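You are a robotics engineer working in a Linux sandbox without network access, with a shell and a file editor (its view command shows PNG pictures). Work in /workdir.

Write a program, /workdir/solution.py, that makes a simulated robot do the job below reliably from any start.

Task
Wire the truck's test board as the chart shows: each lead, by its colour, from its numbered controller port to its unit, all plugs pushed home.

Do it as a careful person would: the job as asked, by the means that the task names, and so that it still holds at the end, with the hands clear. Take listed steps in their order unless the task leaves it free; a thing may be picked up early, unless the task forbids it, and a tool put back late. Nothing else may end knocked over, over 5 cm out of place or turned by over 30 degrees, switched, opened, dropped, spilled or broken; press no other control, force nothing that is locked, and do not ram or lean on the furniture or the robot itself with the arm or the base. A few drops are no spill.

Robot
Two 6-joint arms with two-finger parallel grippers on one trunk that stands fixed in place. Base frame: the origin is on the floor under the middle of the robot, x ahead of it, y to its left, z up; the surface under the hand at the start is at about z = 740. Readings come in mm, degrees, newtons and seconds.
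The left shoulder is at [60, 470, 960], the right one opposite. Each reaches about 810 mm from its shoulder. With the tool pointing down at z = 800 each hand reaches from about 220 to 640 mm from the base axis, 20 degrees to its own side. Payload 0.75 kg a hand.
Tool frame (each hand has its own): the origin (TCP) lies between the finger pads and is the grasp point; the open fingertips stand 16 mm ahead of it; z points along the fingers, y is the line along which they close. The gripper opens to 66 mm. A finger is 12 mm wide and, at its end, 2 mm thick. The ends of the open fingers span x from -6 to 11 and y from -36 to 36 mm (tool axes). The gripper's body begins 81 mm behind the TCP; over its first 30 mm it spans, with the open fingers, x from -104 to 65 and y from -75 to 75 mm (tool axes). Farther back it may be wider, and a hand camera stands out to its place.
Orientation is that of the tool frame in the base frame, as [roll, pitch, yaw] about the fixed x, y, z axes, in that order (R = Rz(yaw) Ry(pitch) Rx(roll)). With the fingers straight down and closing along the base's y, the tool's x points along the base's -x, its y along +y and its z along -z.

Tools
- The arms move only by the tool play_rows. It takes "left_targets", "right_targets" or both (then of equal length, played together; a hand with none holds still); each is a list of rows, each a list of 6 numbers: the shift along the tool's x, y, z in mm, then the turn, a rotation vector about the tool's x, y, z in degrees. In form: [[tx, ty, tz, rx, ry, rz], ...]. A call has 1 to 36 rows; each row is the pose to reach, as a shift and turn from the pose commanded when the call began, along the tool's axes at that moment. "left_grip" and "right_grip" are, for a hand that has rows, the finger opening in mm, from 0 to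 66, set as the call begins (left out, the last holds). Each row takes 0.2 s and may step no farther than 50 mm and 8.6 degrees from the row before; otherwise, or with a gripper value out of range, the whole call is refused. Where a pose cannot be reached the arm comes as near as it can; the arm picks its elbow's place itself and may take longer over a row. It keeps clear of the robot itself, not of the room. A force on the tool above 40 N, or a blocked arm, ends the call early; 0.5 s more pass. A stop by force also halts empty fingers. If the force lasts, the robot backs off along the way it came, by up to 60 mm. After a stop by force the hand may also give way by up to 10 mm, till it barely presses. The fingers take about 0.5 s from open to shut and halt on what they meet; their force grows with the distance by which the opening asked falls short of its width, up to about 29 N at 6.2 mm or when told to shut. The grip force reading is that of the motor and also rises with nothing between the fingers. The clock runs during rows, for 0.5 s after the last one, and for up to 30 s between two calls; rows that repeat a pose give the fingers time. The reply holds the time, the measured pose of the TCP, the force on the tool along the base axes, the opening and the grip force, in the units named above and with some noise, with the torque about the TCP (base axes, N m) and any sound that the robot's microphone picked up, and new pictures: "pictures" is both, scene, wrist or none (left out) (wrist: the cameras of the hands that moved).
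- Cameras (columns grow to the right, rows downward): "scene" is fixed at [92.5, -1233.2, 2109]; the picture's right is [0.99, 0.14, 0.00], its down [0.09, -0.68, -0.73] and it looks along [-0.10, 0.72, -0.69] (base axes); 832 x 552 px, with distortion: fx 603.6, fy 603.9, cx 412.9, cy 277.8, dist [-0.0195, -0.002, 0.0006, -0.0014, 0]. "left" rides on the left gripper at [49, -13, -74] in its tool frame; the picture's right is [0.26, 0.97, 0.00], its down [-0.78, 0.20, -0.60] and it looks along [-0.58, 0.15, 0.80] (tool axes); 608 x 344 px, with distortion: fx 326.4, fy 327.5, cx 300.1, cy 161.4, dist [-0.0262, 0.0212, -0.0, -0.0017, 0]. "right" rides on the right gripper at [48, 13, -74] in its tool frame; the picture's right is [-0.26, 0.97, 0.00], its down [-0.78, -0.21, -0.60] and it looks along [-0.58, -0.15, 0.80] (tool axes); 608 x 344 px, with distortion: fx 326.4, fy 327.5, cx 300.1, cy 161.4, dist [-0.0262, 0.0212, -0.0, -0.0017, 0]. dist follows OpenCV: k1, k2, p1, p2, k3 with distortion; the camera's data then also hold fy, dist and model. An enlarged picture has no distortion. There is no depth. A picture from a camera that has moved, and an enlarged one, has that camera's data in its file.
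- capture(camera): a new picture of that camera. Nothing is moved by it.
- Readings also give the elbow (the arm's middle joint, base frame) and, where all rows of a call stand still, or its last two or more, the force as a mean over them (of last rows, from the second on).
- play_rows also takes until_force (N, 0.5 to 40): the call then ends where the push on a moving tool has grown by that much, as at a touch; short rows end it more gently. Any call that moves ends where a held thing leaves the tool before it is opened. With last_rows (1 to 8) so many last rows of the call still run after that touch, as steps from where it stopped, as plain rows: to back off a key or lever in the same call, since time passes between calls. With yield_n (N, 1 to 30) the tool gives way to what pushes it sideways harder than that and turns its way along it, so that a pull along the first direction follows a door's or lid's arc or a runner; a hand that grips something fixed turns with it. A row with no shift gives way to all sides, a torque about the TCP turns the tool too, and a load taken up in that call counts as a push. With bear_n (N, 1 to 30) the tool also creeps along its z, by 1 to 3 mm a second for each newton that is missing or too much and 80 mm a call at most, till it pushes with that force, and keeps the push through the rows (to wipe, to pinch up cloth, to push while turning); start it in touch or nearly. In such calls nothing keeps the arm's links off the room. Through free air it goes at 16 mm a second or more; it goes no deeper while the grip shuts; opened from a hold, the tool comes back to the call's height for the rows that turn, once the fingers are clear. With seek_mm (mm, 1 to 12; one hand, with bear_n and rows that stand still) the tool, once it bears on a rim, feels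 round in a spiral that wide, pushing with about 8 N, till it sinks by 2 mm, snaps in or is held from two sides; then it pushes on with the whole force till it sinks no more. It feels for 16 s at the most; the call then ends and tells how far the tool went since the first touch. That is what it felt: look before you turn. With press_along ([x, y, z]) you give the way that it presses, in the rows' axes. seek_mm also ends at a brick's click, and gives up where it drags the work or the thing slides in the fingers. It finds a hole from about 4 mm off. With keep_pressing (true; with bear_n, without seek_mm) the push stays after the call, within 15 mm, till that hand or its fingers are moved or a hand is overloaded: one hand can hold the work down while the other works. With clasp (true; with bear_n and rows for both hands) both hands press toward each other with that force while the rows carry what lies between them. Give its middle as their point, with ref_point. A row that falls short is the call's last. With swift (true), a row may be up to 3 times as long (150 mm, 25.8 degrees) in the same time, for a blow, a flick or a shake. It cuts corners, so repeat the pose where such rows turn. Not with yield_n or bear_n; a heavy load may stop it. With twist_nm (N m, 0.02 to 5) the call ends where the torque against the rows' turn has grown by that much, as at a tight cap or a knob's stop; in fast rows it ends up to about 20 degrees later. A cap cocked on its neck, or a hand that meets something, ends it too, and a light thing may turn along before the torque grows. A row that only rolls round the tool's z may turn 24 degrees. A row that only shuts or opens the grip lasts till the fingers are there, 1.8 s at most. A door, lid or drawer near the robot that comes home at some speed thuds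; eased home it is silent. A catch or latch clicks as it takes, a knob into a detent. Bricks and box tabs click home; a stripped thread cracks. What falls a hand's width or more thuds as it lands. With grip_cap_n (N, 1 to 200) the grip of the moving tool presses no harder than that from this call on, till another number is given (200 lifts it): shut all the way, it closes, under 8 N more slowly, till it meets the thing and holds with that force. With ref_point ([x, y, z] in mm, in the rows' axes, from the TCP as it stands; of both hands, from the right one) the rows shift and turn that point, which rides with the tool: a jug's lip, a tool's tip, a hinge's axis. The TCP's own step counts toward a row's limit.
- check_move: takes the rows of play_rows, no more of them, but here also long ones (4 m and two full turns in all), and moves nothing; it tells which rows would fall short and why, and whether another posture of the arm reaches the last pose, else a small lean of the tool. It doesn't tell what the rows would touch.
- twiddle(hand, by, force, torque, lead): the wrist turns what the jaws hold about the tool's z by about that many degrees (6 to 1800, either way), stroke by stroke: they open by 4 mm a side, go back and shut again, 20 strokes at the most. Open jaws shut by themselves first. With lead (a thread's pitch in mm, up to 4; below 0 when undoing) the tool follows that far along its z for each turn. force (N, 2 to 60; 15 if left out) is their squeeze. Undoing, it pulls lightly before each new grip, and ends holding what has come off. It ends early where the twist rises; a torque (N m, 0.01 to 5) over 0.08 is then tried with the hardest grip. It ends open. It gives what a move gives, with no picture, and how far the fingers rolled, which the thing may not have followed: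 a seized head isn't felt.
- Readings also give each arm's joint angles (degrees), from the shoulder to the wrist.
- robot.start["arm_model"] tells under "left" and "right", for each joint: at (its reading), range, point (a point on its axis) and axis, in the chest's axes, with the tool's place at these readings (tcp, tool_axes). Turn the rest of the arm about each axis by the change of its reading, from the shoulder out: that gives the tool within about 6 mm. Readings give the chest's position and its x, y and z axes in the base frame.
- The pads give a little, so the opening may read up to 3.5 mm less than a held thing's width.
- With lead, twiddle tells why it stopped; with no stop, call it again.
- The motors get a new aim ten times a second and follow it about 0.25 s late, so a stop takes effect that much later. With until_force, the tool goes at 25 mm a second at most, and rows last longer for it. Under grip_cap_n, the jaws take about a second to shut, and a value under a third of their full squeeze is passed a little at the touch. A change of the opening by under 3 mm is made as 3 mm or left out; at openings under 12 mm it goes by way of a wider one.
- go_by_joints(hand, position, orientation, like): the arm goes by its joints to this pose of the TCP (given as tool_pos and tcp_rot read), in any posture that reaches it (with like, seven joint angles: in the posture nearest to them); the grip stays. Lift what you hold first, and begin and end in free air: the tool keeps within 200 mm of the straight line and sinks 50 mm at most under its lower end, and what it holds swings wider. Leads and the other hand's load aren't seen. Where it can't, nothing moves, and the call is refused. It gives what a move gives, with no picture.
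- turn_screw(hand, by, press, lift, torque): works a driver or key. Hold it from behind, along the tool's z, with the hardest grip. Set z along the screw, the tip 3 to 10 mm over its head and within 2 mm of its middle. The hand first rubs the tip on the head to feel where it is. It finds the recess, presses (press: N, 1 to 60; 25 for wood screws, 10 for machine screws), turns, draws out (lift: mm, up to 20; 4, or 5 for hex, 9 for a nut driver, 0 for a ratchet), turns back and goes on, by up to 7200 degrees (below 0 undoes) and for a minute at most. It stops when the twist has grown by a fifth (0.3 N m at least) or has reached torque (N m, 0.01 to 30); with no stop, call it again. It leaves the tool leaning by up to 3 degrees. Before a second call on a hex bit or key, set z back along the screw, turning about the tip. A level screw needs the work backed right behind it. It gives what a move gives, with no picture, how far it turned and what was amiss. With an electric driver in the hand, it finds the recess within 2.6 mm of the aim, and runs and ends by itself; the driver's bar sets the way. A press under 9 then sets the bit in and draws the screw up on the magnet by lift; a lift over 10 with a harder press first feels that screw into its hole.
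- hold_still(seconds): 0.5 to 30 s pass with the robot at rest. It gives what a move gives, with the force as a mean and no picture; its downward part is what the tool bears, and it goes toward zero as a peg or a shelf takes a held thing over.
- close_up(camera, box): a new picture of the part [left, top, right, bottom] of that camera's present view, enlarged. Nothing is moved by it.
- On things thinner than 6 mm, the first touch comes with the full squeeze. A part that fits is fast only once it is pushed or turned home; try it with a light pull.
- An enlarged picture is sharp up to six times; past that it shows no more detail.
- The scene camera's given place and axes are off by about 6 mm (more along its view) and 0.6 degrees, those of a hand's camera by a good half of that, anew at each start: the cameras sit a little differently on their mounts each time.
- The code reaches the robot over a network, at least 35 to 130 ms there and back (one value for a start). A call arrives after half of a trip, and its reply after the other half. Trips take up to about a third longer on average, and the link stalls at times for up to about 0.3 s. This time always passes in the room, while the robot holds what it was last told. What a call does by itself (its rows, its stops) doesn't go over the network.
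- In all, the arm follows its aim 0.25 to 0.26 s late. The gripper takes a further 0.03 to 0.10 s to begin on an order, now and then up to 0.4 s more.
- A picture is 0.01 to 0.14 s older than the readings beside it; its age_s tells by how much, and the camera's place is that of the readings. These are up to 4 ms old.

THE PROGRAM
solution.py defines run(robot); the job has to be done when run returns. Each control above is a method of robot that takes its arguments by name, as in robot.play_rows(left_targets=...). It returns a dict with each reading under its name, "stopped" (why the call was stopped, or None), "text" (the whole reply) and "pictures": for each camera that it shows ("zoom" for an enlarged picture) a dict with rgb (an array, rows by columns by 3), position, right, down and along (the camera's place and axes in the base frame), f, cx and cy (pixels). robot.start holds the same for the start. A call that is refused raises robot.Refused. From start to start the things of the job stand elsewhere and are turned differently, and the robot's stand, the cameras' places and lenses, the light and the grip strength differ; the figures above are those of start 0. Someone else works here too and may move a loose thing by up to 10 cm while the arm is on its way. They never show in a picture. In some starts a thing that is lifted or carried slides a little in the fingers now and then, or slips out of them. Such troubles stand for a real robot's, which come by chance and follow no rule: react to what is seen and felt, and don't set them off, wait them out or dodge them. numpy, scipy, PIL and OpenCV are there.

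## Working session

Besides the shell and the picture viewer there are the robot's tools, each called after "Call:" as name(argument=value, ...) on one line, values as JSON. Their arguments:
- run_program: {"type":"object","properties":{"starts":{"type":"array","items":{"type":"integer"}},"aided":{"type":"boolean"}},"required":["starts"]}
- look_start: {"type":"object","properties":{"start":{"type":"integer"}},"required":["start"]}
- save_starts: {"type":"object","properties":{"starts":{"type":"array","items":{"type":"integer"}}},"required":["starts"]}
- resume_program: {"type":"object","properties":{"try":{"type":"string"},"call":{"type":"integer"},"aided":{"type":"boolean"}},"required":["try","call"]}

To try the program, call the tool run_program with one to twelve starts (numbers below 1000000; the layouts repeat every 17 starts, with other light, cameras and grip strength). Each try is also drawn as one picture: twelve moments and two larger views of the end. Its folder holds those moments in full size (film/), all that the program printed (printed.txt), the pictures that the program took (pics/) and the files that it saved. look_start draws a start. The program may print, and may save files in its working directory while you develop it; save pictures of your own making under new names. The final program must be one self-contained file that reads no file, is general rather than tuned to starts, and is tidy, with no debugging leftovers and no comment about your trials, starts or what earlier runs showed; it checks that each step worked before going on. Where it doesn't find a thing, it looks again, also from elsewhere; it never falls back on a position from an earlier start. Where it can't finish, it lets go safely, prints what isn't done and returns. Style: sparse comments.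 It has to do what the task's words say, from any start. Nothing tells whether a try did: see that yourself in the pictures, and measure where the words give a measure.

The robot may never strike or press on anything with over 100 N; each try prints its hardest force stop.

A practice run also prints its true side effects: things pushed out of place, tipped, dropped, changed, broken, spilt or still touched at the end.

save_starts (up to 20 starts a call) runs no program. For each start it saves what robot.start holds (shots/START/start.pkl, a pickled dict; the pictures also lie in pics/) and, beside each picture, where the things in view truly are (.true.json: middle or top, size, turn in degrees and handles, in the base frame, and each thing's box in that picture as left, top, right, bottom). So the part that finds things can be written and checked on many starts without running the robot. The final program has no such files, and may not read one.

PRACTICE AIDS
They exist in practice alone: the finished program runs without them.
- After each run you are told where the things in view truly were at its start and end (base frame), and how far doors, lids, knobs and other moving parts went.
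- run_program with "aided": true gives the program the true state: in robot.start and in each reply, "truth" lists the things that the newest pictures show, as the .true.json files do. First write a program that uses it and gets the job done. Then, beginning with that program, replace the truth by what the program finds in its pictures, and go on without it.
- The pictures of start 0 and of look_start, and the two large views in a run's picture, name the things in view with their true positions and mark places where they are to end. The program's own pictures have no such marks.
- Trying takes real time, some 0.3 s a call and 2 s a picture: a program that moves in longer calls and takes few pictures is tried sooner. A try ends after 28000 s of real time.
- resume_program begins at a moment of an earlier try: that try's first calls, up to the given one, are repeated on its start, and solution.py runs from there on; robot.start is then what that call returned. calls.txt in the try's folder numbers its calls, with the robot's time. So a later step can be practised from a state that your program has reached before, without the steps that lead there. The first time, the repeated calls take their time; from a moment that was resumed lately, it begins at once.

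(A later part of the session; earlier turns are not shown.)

```bash
cd /workdir && cat p6.py
```

```text
# ---------------------------------------------------------------- choosing the next move

Move = namedtuple('Move', 'cost arm plug style socket spot')
SLANTS = {28: 0, 22: .6, 34: .6, 17: 2.5}  # slant of the fingers to the plug: its cost
OPEN = 26
# Where a plug that lies close to the board may be taken, in its frame: body, pin, boot.
HANDLES = {(0, 0, 0): 0, (0, 4, 0): 1, (0, -4, 0): 1, (17, 7, 0): 6, (17, -7, 0): 6,
           (-17, 6, 0): 5, (-17, -6, 0): 5, (-15, 0, 8): 8}
SLACK_REACH = 270  # how far from its socket the free plug of a lead comes to lie
TABLE_FRONT = 255  # nothing is laid down nearer to the robot's stand
LOOSE_SPAN = 345  # how far apart the plugs of a loose lead lie
# How a lead may be laid down: the slack left in it, and the turn of its plug from its line.
STRAIGHT = [(0, 0)]
CURVED = list(itertools.product((0, 45, 90), (0, -25, 25, -50, 50)))
PUSH_LEAD = np.array([0, 4, 0, 0, 0, 0])  # how far a push is commanded beyond the joints' places


class Planner(Bench):

    def __init__(self, robot):
        super().__init__(robot)
        self.wiring, self.tried = {}, []

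    def open_sockets(self, colour):
        return [socket for socket in self.wiring[colour] if socket not in self.seated]

    def mates(self, plug):
        return [mate for mate in self.loose if mate.colour == plug.colour and mate is not plug]

    def clutter(self, plug):
        """0 where a plug lies clear, 1 where another lead crosses it, 2 where one runs along it."""
        grade = 0
        for colour, points in self.cables.items():
            x, y, _ = place(inv(plug.pose), points).T
            near = (np.abs(x) < 12) & (np.abs(y) < OPEN / 2 + 4)
            if colour != plug.colour and near.sum() > 1:
                grade = max(grade, 1 + (np.ptp(x[near]) > 14))
        return grade

    def grasp_pose(self, arm, plug, hold):
        """The tool pose for a grasp, near the board as deep as there is room for, or None."""
        too_low, deepest = np.clip(self.level + 6 - plug.pose[2, 3], (0, -3), (np.inf, 0))
        for rise in np.arange(deepest, 6.1, 1.5) if self.cramped(plug) else (0,):
            tool = shifted(plug.pose @ inv(hold), rise * UP)
            q = arm.inverse(tool)
            if arm.strain(q) < np.inf:
                spheres = arm.spheres(q, OPEN) + (0, 0, too_low, 0)
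                if self.board_room(spheres) > 1.5 and stand_room(spheres) > 0:
                    return tool
        return None

    def grasp_cost(self, arm, plug, hold):
        tool = self.grasp_pose(arm, plug, hold)
        if tool is None:
            return np.inf
        q = arm.inverse(tool)
        spheres = arm.spheres(q, OPEN)
        cost = arm.strain(q) + arm.strain(arm.inverse(shifted(tool, 100 * UP)))
        cost += max(0, (tool - plug.pose @ inv(hold))[2, 3])
        for other in self.loose:
            if other.colour != plug.colour:
                local = place(inv(other.pose), spheres[:, :3])
                gaps = box_distance(local, [((-19, -6, -6), (21, 6, 6))]) - spheres[:, 3]
                cost += 6 * (gaps.min() < 2)
        return cost + 2 * max(0, 1 - self.board_room(spheres) / 20) + (0, 2, 8)[self.clutter(plug)]

    def insertion(self, arm, socket, hold):
        """The cost and azimuth of the best way for an arm to push a plug into a socket."""
        options = [(np.inf, 0)]
        for azimuth in range(-48, 49, 12):
            home = self.board @ upright(socket, azimuth)
            q = arm.inverse(home @ inv(hold))
            cost = arm.strain(q) + arm.strain(arm.inverse(self.lead_in(home) @ inv(hold)))
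            if cost + arm.strain(q + PUSH_LEAD) < np.inf:
                spheres = arm.spheres(q, 20)
                room = self.board_room(spheres[spheres[:, 2] > home[2, 3] - 2])
                if room > 3 and self.board_room(spheres) > 0:
                    options.append((cost + abs(azimuth + 10 * arm.side) / 40, azimuth))
        return min(options)

    @staticmethod
    def lead_in(home):
        return home @ frame((-38, 0, 65))

    def trailing(self, plug, socket):
        """Where a lead's free plug will lie once its other plug is in a socket."""
        anchor = self.on_board(*SOCKETS[socket])
        away = (plug.pose[:3, 3] - anchor)[:2]
        spot = anchor[:2] + away * min(norm(away) + 40, SLACK_REACH) / norm(away)
        swing = -np.sign(away[1]) * np.clip((norm(away) - 340) / 4, -25, 0)
        return plug._replace(pose=flat(*spot, self.level + 6, heading(away) + swing))

    def repeats(self, arm, plug, style):
        """A cost for grasps that were tried at this place before."""
        return sum(2 + 2 * (move.arm is arm) + 2 * (move.style == style)
                   for move in self.tried if coincide(move.plug, plug))

    def direct_moves(self, plug, insertions, sockets):
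        for arm, (slant, cost), socket in itertools.product(self.arms, SLANTS.items(), sockets):
            if (arm, slant, socket) not in insertions:
                insertions[arm, slant, socket] = self.insertion(arm, socket, held(slant))[0]
            cost += insertions[arm, slant, socket] + self.repeats(arm, plug, (slant,))
            if cost < np.inf:
                cost += self.grasp_cost(arm, plug, held(slant))
            if cost < np.inf:
                yield Move(cost, arm, plug, (slant,), socket, None)

    def resting_places(self, plug, insertions, bends=STRAIGHT):
        """Places on the table from which a plug can be plugged in, by cost."""
        sockets = self.open_sockets(plug.colour)
        fixed = [self.on_board(*SOCKETS[s]) for s in self.wiring[plug.colour] if s not in sockets]
        anchors = fixed + [mate.pose[:3, 3] for mate in self.mates(plug)]
        behind = np.maximum(place(plug.pose, (-LOOSE_SPAN, 0, 0)), (TABLE_FRONT, -np.inf, 0))
        anchor = (anchors + [behind])[0]
        reaches = [SLACK_REACH] if fixed else LOOSE_SPAN + np.array([5, 40, 75])
        places = []
        for azimuth, reach, (slack, skew) in itertools.product(range(0, 360, 10), reaches, bends):
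            spot = flat(*anchor[:2], self.level + 6, azimuth) @ flat(reach - slack, 0, 0, skew)
            x, y, _ = place(inv(self.board), spot[:3, 3])
            if spot[0, 3] > TABLE_FRONT and x < -115 and -330 < spot[1, 3] < 240:
                onward = self.direct_moves(plug._replace(pose=spot), insertions, sockets)
                cost = min((move.cost for move in onward), default=np.inf)
                cost += 3 * sum(norm((move.spot - spot)[:3, 3]) < 30 for move in self.tried
                                if move.socket is None and move.plug.colour == plug.colour)
                cost += slack / 25 + abs(skew) / 12 + norm((spot - plug.pose)[:3, 3]) / 150
                places.append((cost, spot))
        return sorted((item for item in places if item[0] < np.inf), key=lambda item: item[0])

    def detours(self, plug, insertions, bends):
        """Moves that lay a plug down where it can be taken better."""
        places = [(cost, spot) for cost, spot in self.resting_places(plug, insertions, bends)
                  if norm((spot - plug.pose)[:3, 3]) > 30]
        handles = HANDLES if self.cramped(plug) else [(0, 0, 0)]
        styles = itertools.product((28, 14, 0, -14, -28), (0, -25, 25), (0, 180), handles)
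        takings = []
        for style, arm in itertools.product(styles, self.arms):
            slant, lean, swivel, handle = style
            cost = abs(slant - 14) / 20 + abs(lean) / 8 + swivel / 30 + HANDLES[handle]
            cost += self.grasp_cost(arm, plug, held(*style)) + self.repeats(arm, plug, style)
            takings += [(cost, arm, style)] * bool(cost < np.inf)
        for taking, arm, style in sorted(takings, key=lambda taking: taking[0])[:30]:
            for cost, spot in places:
                cost += 8 + taking + self.grasp_cost(arm, plug._replace(pose=spot), held(*style))
                if cost < np.inf:
                    yield Move(cost - 20 * self.perched(plug), arm, plug, style, None, spot)

    def sequel(self, move, insertions):
        """The cost of what a lead's first move leaves to be done with its other plug."""
        rest = [socket for socket in self.open_sockets(move.plug.colour) if socket != move.socket]
        mates = self.mates(move.plug)
        if len(rest) != 1 or not mates:
            return 15
        mate = mates[0] if self.perched(mates[0]) else self.trailing(mates[0], move.socket)
        x, y, _ = place(inv(self.board), mate.pose[:3, 3])
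        cramped = np.clip((x + 135) / 10, 0, 12) + max(0, abs(y) - 270) / 20
        return min([12] + [m.cost for m in self.direct_moves(mate, insertions, rest)]) + cramped

    def turn_cost(self, colour):
        """A begun lead comes first, then leads that lie on top, and short spans before long."""
        if self.lacks(colour) == 1:
            return -40
        buried = sum(self.crossings.count((upper, colour)) > self.crossings.count((colour, upper))
                     for upper in self.wiring if self.lacks(upper))
        port, unit = self.wiring[colour]
        return 20 * buried + norm(SOCKETS[port] - SOCKETS[unit]) / 30

    def plan(self):
        """The possible moves, best first."""
        insertions, options = {}, []
        for plug in self.loose:
            sockets = [] if self.perched(plug) else self.open_sockets(plug.colour)
            moves = list(self.direct_moves(plug, insertions, sockets))
            if min((move.cost for move in moves), default=np.inf) > 14:
                moves += self.detours(plug, insertions, STRAIGHT)
            moves = moves or list(self.detours(plug, insertions, CURVED))
            sequels = {}
            for move in moves:
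                if move.socket not in sequels:
                    sequels[move.socket] = self.sequel(move, insertions)
                cost = move.cost + sequels[move.socket] + self.turn_cost(plug.colour)
                options.append(move._replace(cost=cost))
        return sorted(options, key=lambda move: move.cost)

    def next_move(self, side):
        """Looks at the leads, ever more widely, till there is a move. None if there isn't."""
        wanted = {colour: self.lacks(colour) for colour in self.wiring}
        begun = {colour: 1 for colour in wanted if wanted[colour] == 1}
        for counts in (begun or wanted, wanted, dict.fromkeys(wanted, np.inf)):
            self.survey(counts, side)
            moves = self.plan()
            if moves:
                return moves[0]
            side = -side
        return None


# ---------------------------------------------------------------- taking and carrying a plug

class Handler(Planner):

    def close_look(self, arm, plug):
        """The plug's pose from the hand's camera above it, or None if it isn't there."""
        view = arm.view(plug.pose[:3, 3], 1.6)
        found = [other for other in self.plugs_in(view, plug.colour) if apart(plug, other) < 30]
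        if not found:
            self.missed.append(plug)
            return None
        self.cables = {colour: cable_points(view, colour, self.level, self.hidden())
                       for colour in LEAD_COLOURS}
        plug = max(found, key=lambda other: other.score)
        spread = (5, 5, 4, 15, 10, 8) if self.cramped(plug) else (3, 3, 1.5, 1, 3, 5)
        fit = fit_plug(view, plug.colour, plug.pose, spread, 1, (6, 4, 3))
        return plug._replace(pose=levelled(fit.pose))

    def in_hand(self, arm, colour, expected):
        """The pose of the held plug in the tool frame, or None if it isn't seen in the fingers."""
        if not arm.holding:
            return None
        view = arm.view(place(arm.pose, expected[:3, 3]), 1.8)
        view.blockers = [place(view.tool, finger(-arm.side, arm.gap))]
        guesses = [view.tool @ expected @ frame((along, 0, 0)) for along in (0, -7, 7)]
        fits = [view.fit(plug_shape(colour), lambda x: guess @ nudge(x), (4, .7, 1.5, 1, 3, 1), 1,
                         (12, 7, 4, 3), search=24) for guess in guesses]
        best = max(fits, key=lambda fit: fit.count)
        return inv(view.tool) @ best.pose if best.support > .5 else None

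    def well_held(self, arm, grip, hold, socket):
        """Whether a plug sits in the fingers near enough to the planned way to be plugged in."""
        if grip is None or not arm.holding:
            return False
        along, _, across, _, slant, _ = np.abs(difference(hold, grip))
        return (along < 7 and across < 6.5
                and (slant < 14 or slant < 22 and self.insertion(arm, socket, grip)[0] < np.inf))

    def pinches(self, arm, colour, grip):
        """Lifts the held plug and moves it aside. True if another lead rides along."""
        inward = -np.sign(place(inv(self.board), arm.pose[:3, 3])[1]) * self.board[:3, 1]
        riding = True
        for shift in (45 * UP, 20 * UP + 30 * inward):
            arm.move(shifted(arm.pose, shift), pace=16)
            view = arm.view(place(arm.pose, grip[:3, 3]), 1.8)
            depth = view.depth(place(view.tool, grip[:3, 3]))
            hidden = self.hidden() + [place(view.tool @ grip, BODY)]
            riding &= np.array([opened(cable_mask(view, other, hidden, depth), 2.4 * view.f / depth)
                                for other in LEAD_COLOURS if other != colour])
        return riding.sum() * (depth / view.f) ** 2 > 30

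    def rise(self, arm):
        """Lifts the hand into free air."""
        pose = arm.pose
        for inward in (0, .1, .25):
            shift = (arm.shoulder - pose[:3, 3]) * inward
            shift[2] = max(0, self.level + 190 - pose[2, 3])
            if arm.move(shifted(pose, shift)):
                return

    def approach(self, arm, plug, hold):
        """Brings the open fingers over a plug. Gives the plug as seen from there, or None."""
        self.park(self.other(arm))
        tool = self.grasp_pose(arm, plug, hold)
        above = [arm.inverse(shifted(tool, UP * (self.level + height - tool[2, 3])))
                 for height in (185, 150, 115)]
        if not any(self.travel(arm, q, 66) for q in above if arm.strain(q) < np.inf):
            return None
        for height, gap in ((60, 44), (28, OPEN + 6)):
            tool = plug.pose @ inv(hold)
            ahead = tool[:3, 0] * (1, 1, 0) * max(0, .45 - tool[2, 0])
            if not arm.move(shifted(tool, height * (UP + ahead)), gap):
                return None
            plug = self.close_look(arm, plug)
            if plug is None or self.grasp_pose(arm, plug, hold) is None:
                return None
        return plug

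    def take(self, arm, plug, hold, socket):
        """Picks a plug up. Gives its pose in the tool frame, or None with the hand in free air."""
        plug = self.approach(arm, plug, hold)
        if plug:
            tool = self.grasp_pose(arm, plug, hold)
            crowded = self.clutter(plug) > 0 or self.perched(plug)
            arm.move(shifted(tool, 12 * UP), OPEN, pace=8)
            for rise in (2, 4, 5.5) if self.clutter(plug) else (0,):
< truncated lines 283-336 >
... the other hand's camera to a clear side view of a socket."""
        arm, target = self.other(holder), self.on_board(*SOCKETS[socket] + 10 * UP)
        spheres = holder.spheres(holder.q, 12)
        spheres = spheres[norm(spheres[:, :3] - target, axis=1) > 45]

        def blocked(q):
            ray = np.linspace(target, (arm.forward(q) @ arm.mount)[:3, 3], 30)[2:]
            past = (norm(ray[:, None] - spheres[:, :3], axis=2) - spheres[:, 3]).min()
            past = min(past, self.board_room(np.c_[ray, np.zeros(len(ray))]))
            return max(0, 16 - past) / 2

        return self.face(arm, target, azimuth, 10, 340, blocked)

    def side_view(self, arm, socket, colour, plug_pose):
        """An enlarged picture of a plug at a socket, its camera's pose set by the board in it."""
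        target, other = self.on_board(*SOCKETS[socket] + 12 * UP), self.other(arm)
        view = arm.view(target, min(5, norm(target - (arm.pose @ arm.mount)[:3, 3]) / 115))
        own, fingers = view.blockers, other.fingers()
        view.blockers = own + fingers + [place(other.pose, PALM), place(plug_pose, BODY)]
        fit = fit_board(view, self.board, .6, self.free_sockets(), search=36)
        if fit.support < (.28 if fit.count > 50 else .35):
            return None
        view.blockers = own
        view.displace(self.board @ inv(fit.pose))
        view.blockers.append(min(fingers, key=lambda points: norm(points.mean(0) - view.eye)))
        view.veil = self.other_leads(view, colour)
        return view

    def sight_plug(self, holder, colour, grip, socket, spread):
        """The held plug's pose in the tool frame by the other hand's picture, or None.

        The spread tells how far off it may be, along the base's axes.
        """
        tool = holder.pose
        view = self.side_view(self.other(holder), socket, colour, tool @ grip)
        if view is None:
            return None
        fit = fit_plug(view, colour, tool @ grip, (*spread, 1, 4, .1), 1, (7, 5, 3, 3), search=30)
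        return inv(tool) @ fit.pose if fit.support > .45 and fit.count > 20 else None

    def seat_gap(self, arm, plug, socket):
        """How far a plug stands above home, from an arm's camera; None if it isn't seen there."""
        home = self.board @ plug.pose
        view = self.side_view(arm, socket, plug.colour, home)
        if view is None:
            return None
        fits = [fit_plug(view, plug.colour, shifted(home, gap * UP), (.4, .4, 3, 15, 2, 2), 1,
                         (8, 5, 3, 3)) for gap in (0, 3, 6, 9)]
        best = max(fits, key=lambda fit: fit.count)
        return best.pose[2, 3] - home[2, 3] if best.support > .5 else None

    @staticmethod
    def touch_down(arm, pose):
        """Lowers the pin till it stands on something. Gives how far below a tool pose that is."""
        arm.move(shifted(pose, 5 * UP), pace=5)
        for _ in range(4):
            before = arm.pose
            arm.press([shifted(pose, (before[2, 3] - pose[2, 3] - 2) * UP)], 4)
            if before[2, 3] - arm.pose[2, 3] < 1.5:
                break
        return pose[2, 3] - arm.pose[2, 3]

    @staticmethod
    def enters(arm, rim):
        """Lowers the pin past the tool pose at which it would touch the rim. True if it sinks."""
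        for height in (12, 6, 2.5, 2, 1.5):
            if height > 2 or norm((arm.pose - rim)[:2, 3]) > .8:
                arm.move(shifted(rim, height * UP), pace=max(2, height / 2.5))
        arm.move(shifted(rim, -1.3 * UP), pace=2, learn=False)
        for force in (3.5, 7):
            arm.press([shifted(arm.pose, -UP)], force)
        return arm.holding and rim[2, 3] - arm.pose[2, 3] > 2

    @staticmethod
    def push(arm, grip):
        """Pushes ever harder, rocking the plug about its pin. True if it snaps in."""
        start = arm.pose
        pin = frame(place(start @ grip, (16, 0, 0)))
        cone = [3.5 * turn((0, 0, azimuth))[0] for azimuth in range(0, 361, 30)]
        rocking = [pivoted(start, pin, lean) for lean in cone] + [start]
        for force in (10, 14, 14, 18, 21, 24, 27):
            sink = (arm.pose[2, 3] - start[2, 3] - 1) * UP
            poses = rocking if force > 10 else [start]
            reply = arm.press([shifted(pose, sink) for pose in poses], force)
            snapped = any(sound in reply['text'] for sound in ('snap', 'click'))
            if snapped or reply['stopped'] or arm.pose[2, 3] < start[2, 3] - 9:
                break
        if snapped and not reply['stopped']:
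            sink = (arm.pose[2, 3] - start[2, 3] - 1) * UP
            arm.press([shifted(start, sink)], max(21, force + 4))
        arm.press([arm.pose], 1)
        return snapped

    def drive_home(self, arm, plug, grip, socket):
        """Pushes an entered plug home, gripping it anew if the fingers slide. True if it is in."""
        start, home = arm.pose, self.board @ plug.pose
        for _ in range(3):
            if self.push(arm, grip):
                return True
            gap = self.seat_gap(self.other(arm), plug, socket)
            if gap is None or gap > 4.5:
                return False
            if gap < .8:
                break
            arm.grip(18)
            arm.move(shifted(start, (home[2, 3] + gap + 1 - (start @ grip)[2, 3]) * UP), pace=3)
            arm.grip(0)
        return True

    @staticmethod
    def withdraw(arm, rim):
        """Draws the pin out of a socket, leaning the plug while it sticks. True if it came free."""
        arm.relax()
        start, mouth = arm.pose, rim @ frame((21, 0, 0))
        for lean in (0, -10, -20, 6, 12):
            tool = pivoted(start, mouth, (0, lean, 0))
            if lean:
                arm.move(tool, pace=3, learn=False)
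            arm.move(shifted(tool, 9 * UP), pace=3, learn=False)
            if arm.pose[2, 3] > tool[2, 3] + 4.5:
                return True
        arm.move(start, pace=3, learn=False)
        return False

    def plug_in(self, arm, plug, grip, socket):
        """Takes a held plug from the lead-in to home. Gives its pose in the tool frame, or None.

        The pin first touches down beside the socket: that gives its height, and with the
        height known the side view gives its place. After repeated misses the aim is varied.
        """
        rim = shifted(self.board @ plug.pose, 10 * UP)
        arm.move(shifted(rim, 14 * UP) @ inv(grip), pace=12)
        for angle, guesses in ((75, (0, 0, 2.5)), (55, (0, 0, -2.5)), (105, (0, 2.5, 5))):
            self.watch(arm, socket, heading(-rim[:3, 2]) + angle * arm.side)
            seen = self.sight_plug(arm, plug.colour, grip, socket, (2.5, 2.5, 1))
            if not arm.holding:
                break
            if seen is None:
                before = self.board
                self.track_board(self.other(arm).view())
                if self.board is not before:
                    break
                continue
            grip = seen
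            sunk = self.touch_down(arm, shifted(rim, -9 * self.board[:3, 0]) @ inv(grip))
            grip = inv(arm.pose) @ shifted(arm.pose @ grip, sunk * UP)
            for ahead in guesses:
                seen = self.sight_plug(arm, plug.colour, grip, socket, (2.5, 2.5, .2))
                arm.relax()
                arm.lift(14)
                if seen is None or not arm.holding:
                    break
                grip = seen @ frame((0, 0, -ahead))
                if self.enters(arm, rim @ inv(grip)):
                    stays = self.drive_home(arm, plug, grip, socket) or not self.withdraw(arm, rim)
                    return grip if stays else None
            arm.relax()
            arm.lift((rim @ inv(grip))[2, 3] + 14 - arm.pose[2, 3])
            grip = self.in_hand(arm, plug.colour, grip)
            if not self.well_held(arm, grip, held(28), socket):
                break
        return None

    @staticmethod
    def way_out(tool, home):
        """Tool poses by which the open fingers draw back from a standing plug."""
        return [shifted(tool, home[:3, 2] * back + up * UP)
                for back, up in ((12, 4), (60, 26), (100, 56))]

    def let_go(self, arm, home):
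        arm.grip(22)
        for pose, pace in zip(self.way_out(arm.pose, home), (6, 14, 18)):
            arm.move(pose, pace=pace)

    def regrasp(self, arm, plug, hold):
        """Takes hold of a standing plug by sight. Gives its pose in the tool frame, or None."""
        pose = plug.pose
        near, halfway, far = self.way_out(pose @ inv(hold), pose)
        if not (arm.move(far, pace=18) and arm.move(halfway, pace=14)):
            return None
        view = arm.view(pose[:3, 3], 1.8)
        view.veil = self.other_leads(view, plug.colour)
        guesses = [pose @ nudge((0, 0, 0, roll, 0, 0)) for roll in (0, -30, 30)]
        fits = [fit_plug(view, plug.colour, guess, (4, 4, 2, 15, 1, 1), 1, (7, 5, 3, 3), search=30)
                for guess in guesses]
        best = max(fits, key=lambda fit: fit.count)
        shift = (best.pose - pose)[:3, 3] * (best.support > .5)
        for tool, pace in ((near, 10), (pose @ inv(hold), 4)):
            arm.move(shifted(tool, shift), 22, pace, learn=False)
            if norm((arm.pose - shifted(tool, shift))[:3, 3]) > 4:
                return None
        middle = place(inv(arm.pose), pose[:3, 3] + shift) * (1, 0, 1)
        arm.grip(0)
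        return frame(middle, hold[:3, :3]) if arm.gap > 8.5 else None

    def press_again(self, socket, gap, twists):
        """Pushes a proud plug once more. Twisting it first frees a lead that is caught under it."""
        plug, hold = self.seated.pop(socket), held(28)
        arm = min(self.arms, key=lambda arm: self.insertion(arm, socket, hold))
        cost, azimuth = self.insertion(arm, socket, hold)
        self.seated[socket] = plug
        pose = shifted(self.board @ upright(socket, azimuth), gap * UP)
        above = shifted(self.way_out(pose @ inv(hold), pose)[-1], 90 * UP)
        self.park(self.other(arm))
        if cost == np.inf or not self.travel(arm, arm.inverse(above), 44):
            return
        grip = self.regrasp(arm, plug._replace(pose=pose), hold)
        if grip is not None:
            self.seated[socket] = plug._replace(pose=upright(socket, azimuth))
            start, axis = arm.pose, frame(place(arm.pose, grip[:3, 3]))
            for twist in np.clip(twists, min(0, -36 - azimuth), max(0, 36 - azimuth)):
                for angle in (twist, twist / 2):
                    if arm.move(pivoted(start, axis, (0, 0, angle)), pace=6, learn=False):
                        break
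            if gap > 3:
                self.push(arm, grip)
            else:
                for force in (12, 21, 1):
                    arm.press([shifted(arm.pose, -UP * (force > 1))], force)
        self.let_go(arm, pose)
        self.rise(arm)

    def inspect(self, socket):
        """How far a plug stands above home, by a second view if in doubt; None if none shows it."""
        arm, gaps = self.arms[int(SOCKETS[socket][1] < 0)], []
        self.park(self.other(arm))
        for azimuth in (-50, 0, -90, 40):
            if self.face(arm, self.on_board(*SOCKETS[socket]), azimuth * arm.side, 20, 300):
                gaps += [self.seat_gap(arm, self.seated[socket], socket)]
                gaps = [gap for gap in gaps if gap is not None]
                if gaps and (gaps[-1] < HOME or len(gaps) == 2):
                    break
        return np.mean(gaps) if gaps else None

    def confirm(self, socket):
        """Checks a plug by sight and pushes it again if need be. One that is gone is loose."""
        for twists in ((), (-24, 24, 0), (24, -24, 0), None):
            gap = self.inspect(socket)
            if gap is None:
                del self.seated[socket]
            if gap is None or gap < HOME or twists is None:
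                return gap is not None and gap < HOME
            self.press_again(socket, gap, twists)

    def deliver(self, move, grip):
        """Carries a held plug to its socket, plugs it in and checks it. False if it isn't in."""
        arm, socket, hold = move.arm, move.socket, held(*move.style)
        cost, azimuth = self.insertion(arm, socket, grip)
        if cost == np.inf:
            cost, azimuth = self.insertion(arm, socket, hold)
        plug = Plug(move.plug.colour, upright(socket, azimuth), 1)
        home = self.board @ plug.pose
        if cost == np.inf or not self.carry(arm, self.lead_in(home) @ inv(grip)):
            return False
        seen = self.in_hand(arm, plug.colour, grip)
        grip = grip if seen is None else seen
        if not self.well_held(arm, grip, hold, socket):
            return False
        grip = self.plug_in(arm, plug, grip, socket)
        if grip is None:
            return False
        self.let_go(arm, home)
        self.seated[socket] = plug
        gap = self.seat_gap(self.other(arm), plug, socket)
        self.park(self.other(arm))
        self.rise(arm)
        if gap is None or gap > HOME:
            self.confirm(socket)
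        return True

    def perform(self, move):
        """Takes a plug and plugs it in, or else lays it on the table."""
        self.tried.append(move)
        hold, detour = held(*move.style), move.socket is None
        grip = self.take(move.arm, move.plug, hold, move.socket)
        if grip is not None and (detour or not self.deliver(move, grip)):
            spots = [spot for _, spot in self.resting_places(move.plug, {})]
            self.lay_down(move.arm, [move.spot] * detour + spots + [move.plug.pose], hold)

    def wire(self):
        """Plugs in all leads and looks them over. Gives the sockets that aren't done."""
        side, doubtful = 1, []
        for _ in range(MOST_MOVES):
            if not self.free_sockets():
                in_line = sorted(SOCKETS, key=lambda socket: SOCKETS[socket][1])
                doubtful = [socket for socket in in_line if not self.confirm(socket)]
            move = self.next_move(side) if self.free_sockets() else None
            if move is None:
                break
            self.perform(move)
            side = move.arm.side
        return doubtful + self.free_sockets()

    def work(self):
        """Does the job. Gives what isn't done."""
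        if not any(self.calibrate() for _ in range(3)):
            return ['the test board was not found, so no lead is plugged in']
        self.wiring = self.read_chart()
        if not self.wiring:
            return ['the chart could not be read, so no lead is plugged in']
        undone = self.wire()
        return [f'the {colour} lead is not home in {name}'
                for colour, (port, unit) in self.wiring.items()
                for socket, name in ((port, f'port {port}'), (unit, f'the {unit} unit'))
                if socket in undone]


def run(robot):
    job = Job(robot)
    for failure in job.work():
        print('Not done:', failure)
    for arm in job.arms:
        job.park(arm)
```

```bash
cd /workdir && sed -n 278,340p p6.py
```

```text
        if plug:
            tool = self.grasp_pose(arm, plug, hold)
            crowded = self.clutter(plug) > 0 or self.perched(plug)
            arm.move(shifted(tool, 12 * UP), OPEN, pace=8)
            for rise in (2, 4, 5.5) if self.clutter(plug) else (0,):
                arm.move(shifted(tool, rise * UP), pace=5, learn=False)
                arm.grip(0)
                grasped, grip = arm.pose, None
                if arm.gap > 1.5:
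                    arm.lift(15)
                    grip = inv(grasped) @ plug.pose
                    if socket is not None:
                        expected = hold @ frame((0, 0, tool[2, 3] - grasped[2, 3]))
                        grip = self.in_hand(arm, plug.colour, expected)
                        grip = grip if self.well_held(arm, grip, hold, socket) else None
                    if grip is not None and not (crowded and self.pinches(arm, plug.colour, grip)):
                        return grip
                    arm.move(grasped, pace=8, learn=False)
                arm.grip(OPEN)
                if grip is None:
                    break
                arm.lift(8)
        self.rise(arm)
        return None

    def carry(self, arm, pose):
        """Lifts a held plug and swings it to a tool pose. True if it arrived."""
        def room(path):
            spheres = np.vstack([arm.spheres(q, 12) for q in path[1:]])
            height = (spheres[:, 2] - spheres[:, 3]).min() - self.level
            return min(self.board_room(spheres), height - 8, 12)

        arm.lift(self.level + 95 - arm.pose[2, 3], pace=22)
        paths = [arm.swing(arm.q, arm.inverse(pose), rise) for rise in (15, 45, 80, 120)]
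        path = max(paths, key=room)
        return room(path) > 5 and arm.follow(path, pace=18)

    def lay_down(self, arm, spots, hold):
        """Puts a held plug on the first of some places that the hand gets to, and lets go."""
        self.park(self.other(arm))
        for spot in spots:
            tool = self.grasp_pose(arm, Plug(None, spot, 1), hold)
            if arm.gap > 1.5 and tool is not None and self.carry(arm, shifted(tool, 60 * UP)):
                arm.move(shifted(tool, 3 * UP), pace=12, learn=False)
                break
        arm.grip(OPEN)
        self.rise(arm)


# ---------------------------------------------------------------- plugging in

HOME = .9  # the most that a plug which is home seems to stand proud
MOST_MOVES = 30


class Job(Handler):

    def watch(self, holder, socket, azimuth):
        """Brings the other hand's camera to a clear side view of a socket."""
        arm, target = self.other(holder), self.on_board(*SOCKETS[socket] + 10 * UP)
        spheres = holder.spheres(holder.q, 12)
        spheres = spheres[norm(spheres[:, :3] - target, axis=1) > 45]
```

```bash
cd /workdir && cat p2.py && sed -n 1,400p p3.py
```

```text
# ---------------------------------------------------------------- pictures

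Fit = namedtuple('Fit', 'x pose covariance support count')


class View:
    """An undistorted picture with the pose of its camera."""

    def __init__(self, picture):
        self.rgb, self.f = picture['rgb'], picture['f']
        self.centre = np.array([picture['cx'], picture['cy']])
        axes = np.column_stack([picture['right'], picture['down'], picture['along']])
        self.pose = frame(picture['position'], turn(turn_of(axes)))
        if np.any(picture.get('dist', 0)):
            ideal = np.array([[self.f, 0, picture['cx']], [0, self.f, picture['cy']], [0, 0, 1]])
            lens = ideal.copy()
            lens[1, 1] = picture['fy']
            self.rgb = cv2.undistort(self.rgb, lens, np.array(picture['dist']), None, ideal)
        soft = cv2.GaussianBlur(self.rgb.astype(np.float32), (0, 0), .8)
        self.tone = np.sqrt(soft + 4)
        hue, strength, light = cv2.split(cv2.cvtColor(soft / 255, cv2.COLOR_RGB2HSV))
        ridge = cv2.morphologyEx(strength, cv2.MORPH_TOPHAT, np.ones((17, 17)))
        thin = (ridge > .2) & (strength > .38) & (light > .55)  # blur pales what is thin
        strength = np.where(light > .1, strength, 0)
        self.masks = {name: ((hue - low) % 360 < high - low) & (thin | (strength > least))
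                      for name, (low, high, least) in HUES.items()}
        self.bright = light > .33
        self.masks['dark'] = (light < .5) & ((strength < .4) | (light < .15))
        self.size = np.array(hue.shape[::-1])
        self.blockers, self.silhouette = [], False
        self.veil = np.zeros(hue.shape, bool)  # pixels of things that may hide what is looked for

    @property
    def eye(self):
        return self.pose[:3, 3]

    def displace(self, motion):
        self.pose = motion @ self.pose
        self.blockers = [place(motion, points) for points in self.blockers]

    def depth(self, points):
        return (points - self.eye) @ self.pose[:3, 2]

    def pixel(self, points):
        local = (points - self.eye) @ self.pose[:3, :3]
        return local[..., :2] / np.maximum(local[..., 2:], 1) * self.f + self.centre

    def on_level(self, pixel, z):
        """Where the ray through a pixel meets a level plane, or None."""
        ray = self.pose[:3, :3] @ np.r_[(pixel - self.centre) / self.f, 1]
        return self.eye + ray * (z - self.eye[2]) / ray[2] if ray[2] < -.15 else None

    def inside(self, pixels, margin=0):
        return np.all((pixels >= margin) & (pixels <= self.size - 1 - margin), axis=-1)

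    @staticmethod
    def sample(image, pixels):
        grid = pixels.reshape(-1, pixels.shape[-2], 2).astype(np.float32)
        values = cv2.remap(image.astype(np.float32), grid, None, cv2.INTER_LINEAR,
                           borderMode=cv2.BORDER_REPLICATE)
        return values.reshape(pixels.shape[:-1] + image.shape[2:])

    def paint(self, shapes):
        """Numbers each pixel by the last of these convex shapes that covers it."""
        canvas = np.zeros(self.size[::-1], np.uint8)
        for number, points in enumerate(shapes, 1):
            if self.depth(points).min() > 5:
                hull = cv2.convexHull((self.pixel(points) * 8).round().astype(np.int32))
                cv2.fillConvexPoly(canvas, hull, number, shift=3)
        return canvas

    def outline(self, solids, pose, step):
        """Points on the solids' visible silhouettes, with their outward normals and colours."""
        solids = sorted(solids, key=lambda s: -norm(place(pose, s.points.mean(0)) - self.eye))
        shapes = [place(pose, s.points) for s in solids]
        canvas = np.where(self.veil, 255, self.paint(shapes + self.blockers))
        points, normals, colours = [], [], []
        for number, (solid, shape) in enumerate(zip(solids, shapes), 1):
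            if self.depth(shape).min() <= 5:
                continue
            pixels = self.pixel(shape)
            hull = cv2.convexHull(pixels.astype(np.float32), returnPoints=False).ravel()
            for a, b in zip(hull, np.roll(hull, -1)):
                edge = pixels[b] - pixels[a]
                count = int(norm(shape[b] - shape[a]) / step + .5)
                if count == 0 or norm(edge) < 2:
                    continue
                normal = np.array([edge[1], -edge[0]]) / norm(edge)
                part = (np.arange(count)[:, None] + .5) / count
                line = solid.points[a] + part * (solid.points[b] - solid.points[a])
                at = self.pixel(place(pose, line))
                line, at = line[self.inside(at, 5)], at[self.inside(at, 5)]
                within, beyond = ((at + d * normal).round().astype(int) for d in (-1.5, 2.5))
                seen = ((canvas[within[:, 1], within[:, 0]] == number)
                        & (canvas[beyond[:, 1], beyond[:, 0]] < (1 if self.silhouette else number)))
                points += list(line[seen])
                normals += [normal] * seen.sum()
                colours += [solid.colour] * seen.sum()
        return np.reshape(points, (-1, 3)), np.reshape(normals, (-1, 2)), colours

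    def edge_strength(self, pixels, normals, colours):
        """How much each of the pixels (a row for each normal) looks like the rim of its colour."""
        across = normals[:, None]
        step = self.sample(self.tone, pixels + across) - self.sample(self.tone, pixels - across)
        strength = np.minimum(norm(step, axis=-1), 6 + norm(step, axis=-1) / 10)
        for colour in set(colours):
            rows = np.array([c == colour for c in colours])
            mask, at, out = self.masks[colour], pixels[rows], 2.5 * across[rows]
            spill = self.sample(mask, at + out) * (1 if self.silhouette else .5)
            strength[rows] *= self.sample(mask, at - out) * (1 - spill)
        return strength * self.inside(pixels, 3) * (1 - self.sample(self.veil, pixels + 2 * across))

    def find_edges(self, pixels, normals, colours, reach):
        offsets = np.arange(-reach - .5, reach + .75, .5)
        lines = pixels[:, None] + offsets[:, None] * normals[:, None]
        strength = self.edge_strength(lines, normals, colours)
        best = (strength * (1 - .4 * (offsets / reach) ** 2))[:, 1:-1].argmax(1) + 1
        before, peak, after = (strength[np.arange(len(best)), best + k] for k in (-1, 0, 1))
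        fine = np.clip((before - after) / np.minimum(before - 2 * peak + after, -1e-6), -2, 2)
        return pixels + (offsets[best] + fine / 4)[:, None] * normals, peak > .7

    def find_ring(self, pose, socket):
        """The pixel of a socket's light ring, looked for near its expected place."""
        spot = place(pose, socket)
        steps = np.arange(-11, 11.1, .25)
        patch = np.stack(np.meshgrid(steps, steps, [0.], indexing='ij'), -1)[:, :, 0]
        pixels = self.pixel(place(pose, socket + patch))
        coarse = self.f * (self.eye - spot)[2] < .4 * self.depth(spot) ** 2
        if coarse or not self.inside(pixels).all():
            return None
        radius = norm(patch, axis=-1)[20:-20, 20:-20]
        ring = np.exp(-.5 * ((radius - RING_RADIUS) / .55) ** 2).astype(np.float32)
        score = cv2.matchTemplate(self.sample(self.rgb.min(2), pixels), ring, cv2.TM_CCOEFF_NORMED)
        score = cv2.resize(score, None, fx=5, fy=5, interpolation=cv2.INTER_CUBIC)
        shift = (np.array(np.unravel_index(score.argmax(), score.shape)) - 2) / 20 - 5
        return self.pixel(place(pose, socket + np.r_[shift, 0])) if score.max() > .55 else None

    def best_shift(self, solids, pose, step, reach):
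        """The picture shift, up to reach pixels, that lays the solids' outline best on edges."""
        points, normals, colours = self.outline(solids, pose, step)
        if len(points) == 0:
            return np.zeros(2)
        steps = np.arange(-reach, reach + .1, 1.5)
        shifts = np.stack(np.meshgrid(steps, steps), -1).reshape(-1, 2)
        pixels = self.pixel(place(pose, points))[:, None] + shifts
        score = np.minimum(self.edge_strength(pixels, normals, colours), 2.5).sum(0)
        return shifts[(score * (1 - .15 * (norm(shifts, axis=1) / reach) ** 2)).argmax()]

    def fit(self, solids, where, sigma, step, reaches, search=0, rings=()):
        """Finds the x that lays the solids, at the pose where(x), on the picture's edges."""
        x = np.zeros(len(sigma))
        shift = self.best_shift(solids, where(x), step, search) if search else 0
        for reach in reaches:
            pose = where(x)
            points, normals, colours = self.outline(solids, pose, step)
            if len(points) < 12:
                return Fit(x, pose, None, 0., 0)
            edges, found = self.find_edges(self.pixel(place(pose, points)) + shift,
                                           normals, colours, reach)
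            marks = [(ring, self.find_ring(pose, ring)) for ring in rings if reach < 8]
            marks = [mark for mark in marks if mark[1] is not None]
            shift = 0

            def residuals(x):
                pose = where(x)
                off = ((self.pixel(place(pose, points)) - edges) * normals).sum(1)[found]
                return np.concatenate([off] + [self.pixel(place(pose, ring)) - at
                                               for ring, at in marks for _ in range(6)])

            x, covariance = estimate(residuals, sigma, x, outlier=max(.8, reach / 3))
        tolerance = 1 + .3 * self.f / self.depth(place(pose, points)).mean()
        count = int((np.abs(residuals(x)[:found.sum()]) < tolerance).sum())
        return Fit(x, where(x), covariance, count / len(points), count)

    def about_camera(self, pose):
        return lambda x: self.pose @ nudge(x) @ inv(self.pose) @ pose

    def blobs(self, mask, least_area):
        _, _, stats, centres = cv2.connectedComponentsWithStats(mask.astype(np.uint8))
        order = np.argsort(-stats[1:, 4]) + 1
        return [(centres[i], stats[i]) for i in order if stats[i, 4] >= least_area]


def opened(mask, size):
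    kernel = cv2.getStructuringElement(cv2.MORPH_ELLIPSE, (int(size) | 1,) * 2)
    return cv2.morphologyEx(mask.astype(np.uint8), cv2.MORPH_OPEN, kernel) > 0


# ---------------------------------------------------------------- the arms

UPPER_ARM, FOREARM, HAND, ELBOW_BEND = 305.85, 300., 199.7, 11.23
LIMITS = np.array([(-175, 175), (-104, 70), (2, 178), (-175, 175), (10, 126), (-175, 175)], float)
TOOL_AXES = np.array([[0., 0., 1.], [0., 1., 0.], [-1., 0., 0.]])
STIFFNESS = np.array([2, 3.7, 5, 2, 2.5, .4])  # N m per degree


class Link:
    """The robot, with its latest readings."""

    def __init__(self, robot):
        self.robot, self.readings = robot, robot.start

    def call(self, tool, **arguments):
        try:
            reply = getattr(self.robot, tool)(**arguments)
        except self.robot.Refused as refusal:
            return {'stopped': 'refused', 'text': str(refusal)}
        if 'left_tool_pos' in reply:
            self.readings = reply
        return reply


class Arm:
    """One arm. Joint angles q are true ones: the motors' readings plus calibrated offsets."""

    def __init__(self, link, name):
        self.link, self.name, self.side = link, name, 1 if name == 'left' else -1
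        self.shoulder = np.array([60., 470. * self.side, 960.])
        axes = np.column_stack([(.2562 * self.side, .9666, 0), (-.7758, .2057 * self.side, -.5965),
                                (-.5766, .1528 * self.side, .8026)])
        eye = (48.65, -13 * self.side, -73.3 + .6 * self.side)
        self.given_mount = frame(eye, turn(turn_of(axes)))
        self.mount, self.offsets = self.given_mount, np.zeros(6)
        self.lag = np.array([[.15, 0, .7, .22, .15, .18], [-.16, -.35, -.03, -.12, -.25, -.18]])
        self.command = self.q

    def chain(self, q):
        """Elbow, wrist and tool pose."""
        base = turn((0, 0, -self.side * q[0]))
        elbow = self.shoulder + base @ turn((0, q[1] + ELBOW_BEND, 0))[:, 2] * UPPER_ARM
        forearm = base @ turn((0, q[1] + q[2] - 90, 0))
        wrist = elbow + forearm[:, 0] * FOREARM
        axes = (forearm @ turn((-self.side * q[3], 0, 0)) @ turn((0, q[4], 0))
                @ turn((-self.side * q[5], 0, 0)) @ TOOL_AXES)
        return elbow, wrist, frame(wrist + axes[:, 2] * HAND, axes)

    def forward(self, q):
        return self.chain(q)[2]

    def inverse(self, pose):
        wrist = pose[:3, 3] - pose[:3, 2] * HAND - self.shoulder
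        span = np.clip(norm(wrist), 50, UPPER_ARM + FOREARM - .1)

        def corner(a, b, opposite):
            return np.degrees(np.arccos((a * a + b * b - opposite ** 2) / (2 * a * b)))

        lift = heading((wrist[2], norm(wrist[:2]))) - corner(UPPER_ARM, span, FOREARM)
        bend = 180 - corner(UPPER_ARM, FOREARM, span)
        forearm = turn((0, 0, heading(wrist))) @ turn((0, lift + bend - 90, 0))
        m = forearm.T @ pose[:3, :3] @ TOOL_AXES.T
        return np.array([-self.side * heading(wrist), lift - ELBOW_BEND, bend + ELBOW_BEND,
                         -self.side * heading((-m[2, 0], m[1, 0])),
                         heading((m[0, 0], norm(m[1:, 0]))),
                         -self.side * heading((m[0, 2], m[0, 1]))])

    def strain(self, q):
        """A cost that grows toward the joints' limits and toward a stretched arm."""
        read = q - self.offsets
        room = np.minimum(read - LIMITS[:, 0], LIMITS[:, 1] - read)
        room[2] = min(room[2], (q[2] - ELBOW_BEND - 18) / 2)
        if room.min() < 1.5:
            return np.inf
        return 3 * np.sum(np.maximum(0, 1 - room / 16) ** 2) + 6 * (room.min() < 4)

    def spheres(self, q, gap):
        """Rows of x, y, z and radius that cover the arm; those of the fingers have no radius."""
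        elbow, wrist, pose = self.chain(q)
        tips = np.vstack([finger(side, gap, (16, 9, 2, -6, -14, -22, -32, -43, -54, -68))
                          for side in (1, -1)])
        body = np.array([(55, -13 * self.side, -81, 16), (-90, 0, -112, 33), (-50, 0, -135, 22),
                         *((0, y, -95, 25) for y in range(-60, 61, 20)),
                         *((0, 0, z, 35) for z in (-130, -165, -200))], float)
        links = np.vstack([np.linspace(wrist, elbow, 7)[1:],
                           np.linspace(elbow, self.shoulder, 6)[1:]])
        return np.vstack([np.c_[place(pose, tips), np.zeros(len(tips))],
                          np.c_[place(pose, body[:, :3]), body[:, 3]],
                          np.c_[links, np.full(len(links), 38)]])

    def lags(self, q):
        """Where each joint comes to rest beyond its command, after moving down or up its range."""
        reach = norm((place(self.forward(q), (0, 0, -150)) - self.shoulder)[:2]) / 1000
        return self.lag + np.outer((5.7, 1.3), np.eye(6)[1]) * reach

    def at_ease(self):
        """The command under which the arm stays where it is without pressing."""
        return self.q - self.offsets - self.lags(self.q).mean(0)

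    def reading(self, name):
        return self.link.readings[f'{self.name}_{name}']

    @property
    def q(self):
        roll, pitch, yaw = self.reading('tcp_rot')
        axes = turn((0, 0, yaw)) @ turn((0, pitch, 0)) @ turn((roll, 0, 0))
        fine = self.inverse(frame(self.reading('tool_pos'), axes))
        rough = np.delete(self.reading('joint angles'), 2)
        return (fine if np.abs(fine - rough).max() < .5 else rough) + self.offsets

    @property
    def pose(self):
        return self.forward(self.q)

    @property
    def gap(self):
        return self.reading('finger_gap')

    @property
    def holding(self):
        """Whether the fingers stand as they do on a plug's body."""
        return 8.5 < self.gap < 13.5

    def fingers(self):
        return [place(self.pose, finger(side, self.gap)) for side in (1, -1)]

    def view(self, target=None, zoom=1):
        """A picture from the hand's camera; with a zoom, of the part around a target."""
        if zoom > 1:
            whole = self.link.robot.start['pictures'][self.name]
            size = np.array(whole['rgb'].shape[1::-1])
            local = place(inv(self.pose @ self.mount), target)
            middle = local[:2] / local[2] * whole['f'] + (whole['cx'], whole['cy'])
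            corner = np.clip(middle - size / zoom / 2, 0, size - size / zoom)
            box = np.r_[corner, corner + size / zoom].tolist()
            view = View(self.link.call('close_up', camera=self.name, box=box)['pictures']['zoom'])
        else:
            view = View(self.link.call('capture', camera=self.name)['pictures'][self.name])
        view.tool, view.gap = self.pose, self.gap
        given = self.forward(self.q - self.offsets) @ self.given_mount
        view.pose = view.tool @ self.mount @ inv(given) @ view.pose
        view.blockers = self.fingers()
        return view

    def aimed(self, target, azimuth, tilt, distance):
        """Joint angles at which the camera looks at a target."""
        axes = pointing(azimuth, tilt)
        return self.inverse(frame(target - axes @ place(self.mount, (0, 0, distance)), axes))

    def line(self, start, pose):
        """Joint angles along a straight line of the tool, or None where it can't be followed."""
        first = self.forward(start)
        step = difference(first, pose)
        count = 1 + int(max(norm(step[:3]) / 8, norm(step[3:]) / 3))
        path = np.array([start] + [self.inverse(first @ nudge(step * (i + 1) / count))
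                                   for i in range(count)])
        jumps = np.abs(np.diff(path, axis=0)).max() > 30
        return None if jumps or self.strain(path[-1]) == np.inf else path

    def swing(self, start, end, rise=0):
        """A path on which the wrist turns evenly while the tool keeps near a straight line."""
        a, b = self.forward(start)[:3, 3], self.forward(end)[:3, 3]
        path = np.linspace(start, end, 17)
        for q, t in zip(path[1:-1], np.linspace(0, 1, 17)[1:-1]):
            goal = a + (b - a) * t + UP * rise * min(1, 1.5 * np.sin(np.pi * t))
            q[:3] += estimate(lambda x: self.forward(q + np.r_[x, 0, 0, 0])[:3, 3] - goal,
                              [.5] * 3, rounds=2, outlier=1e4)[0]
        return path

    def play(self, commands, grip=None):
        """Plays commanded joint angles as rows. Gives the last reply."""
        for first in range(0, len(commands), 36):
            origin = self.forward(self.command)
            batch = commands[first:first + 36]
            rows = [difference(origin, self.forward(c)).tolist() for c in batch]
            grips = {} if grip is None else {f'{self.name}_grip': grip}
            reply = self.link.call('play_rows', **{f'{self.name}_targets': rows}, **grips)
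            self.command = batch[-1]
            if self.fell_short(reply):
                self.command = self.at_ease()
                self.anchor()
                break
        return reply

    @staticmethod
    def fell_short(reply):
        return bool(reply['stopped']) or 'out of reach' in reply['text']

    def follow(self, path, grip=None, pace=22, learn=True):
        """Follows a path of joint angles, leading each joint by its lag. True if it arrived."""
        poses = [self.forward(q) for q in path]
        steps = np.array([difference(a, b) for a, b in zip(poses, poses[1:])])
        rows = np.max([norm(steps[:, :3], axis=1) / pace, norm(steps[:, 3:], axis=1) / 5,
                       np.abs(np.diff(path, axis=0)).max(1) / 7], axis=0)
        effort = np.r_[0, np.cumsum(rows + 1e-6)]
        marks = np.linspace(0, effort[-1], int(effort[-1]) + 2)
        marks = np.insert(marks, -1, marks[-1] - marks[1] / 4)
        path = np.column_stack([np.interp(marks, effort, joint) for joint in np.transpose(path)])
        lag, commands = path[0] - self.offsets - self.command, []
        moving = np.ptp(path, axis=0) > (.04, .04, .04, .2, .2, .4)
        for before, q in zip(path, path[1:]):
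            wanted = np.where(q > before, *self.lags(q)[::-1])
            turning = moving & (np.abs(q - before) > .002)
            lag = np.where(turning, np.clip(wanted, lag - 1.4, lag + 1.4), lag)
            commands.append(q - self.offsets - lag)
        reply = self.play(commands + commands[-1:], grip)
        error = self.q - path[-1]
        if learn and not self.fell_short(reply):
            for joint in np.flatnonzero((lag == wanted) & (np.abs(error) < 1)):
                rising = int(path[-1, joint] > path[-2, joint])
                self.lag[rising, joint] += error[joint] * (.5 if joint < 3 else .2)
        return not reply['stopped'] and np.abs(error).max() < 5

    def move(self, pose, grip=None, pace=22, learn=True):
        path = self.line(self.q, pose)
        return path is not None and self.follow(path, grip, pace, learn)

    def lift(self, height, pace=8):
        goal = shifted(self.pose, height * UP)
        for _ in range(2):
            if self.pose[2, 3] < goal[2, 3] - 3:
                self.move(goal, pace=pace)

    def grip(self, gap):
        return self.play([self.command] * 4, gap)

    def press(self, poses, force):
        """Goes through some poses with a downward push, led by each joint's give under it."""
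        q, height = self.q, self.pose[2, 3]
        lever = np.array([self.forward(q + d)[2, 3] - height for d in np.eye(6)]) / np.radians(1000)
        lag = np.where(lever < 0, *self.lags(q)[::-1])
        lag = np.where(np.abs(lever) > .03, lag, q - self.offsets - self.command)
        give = lever * force / STIFFNESS
        commands = [self.inverse(pose) - self.offsets - lag - give for pose in poses]
        commands = np.clip(commands, LIMITS[:, 0] + .3, LIMITS[:, 1] - .3)
        onset = np.linspace(self.command, commands[0], 4)[1:-1]
        return self.play([*onset, *commands, commands[-1], commands[-1]])

    def relax(self):
        self.play(np.linspace(self.command, self.at_ease(), 4)[1:])

    def anchor(self):
        """Commands the present place outright, so that later rows start from a known pose."""
        command = self.at_ease()
        pose = self.forward(command)
        angles = [heading((pose[2, 2], pose[2, 1])), -np.degrees(np.arcsin(pose[2, 0])),
                  heading(pose[:2, 0])]
        reply = self.link.call('go_by_joints', hand=self.name, position=pose[:3, 3].tolist(),
                               orientation=[float(a) for a in angles],
                               like=np.insert(command, 2, 0).tolist())
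        if reply['stopped'] != 'refused':
            self.command = command
```

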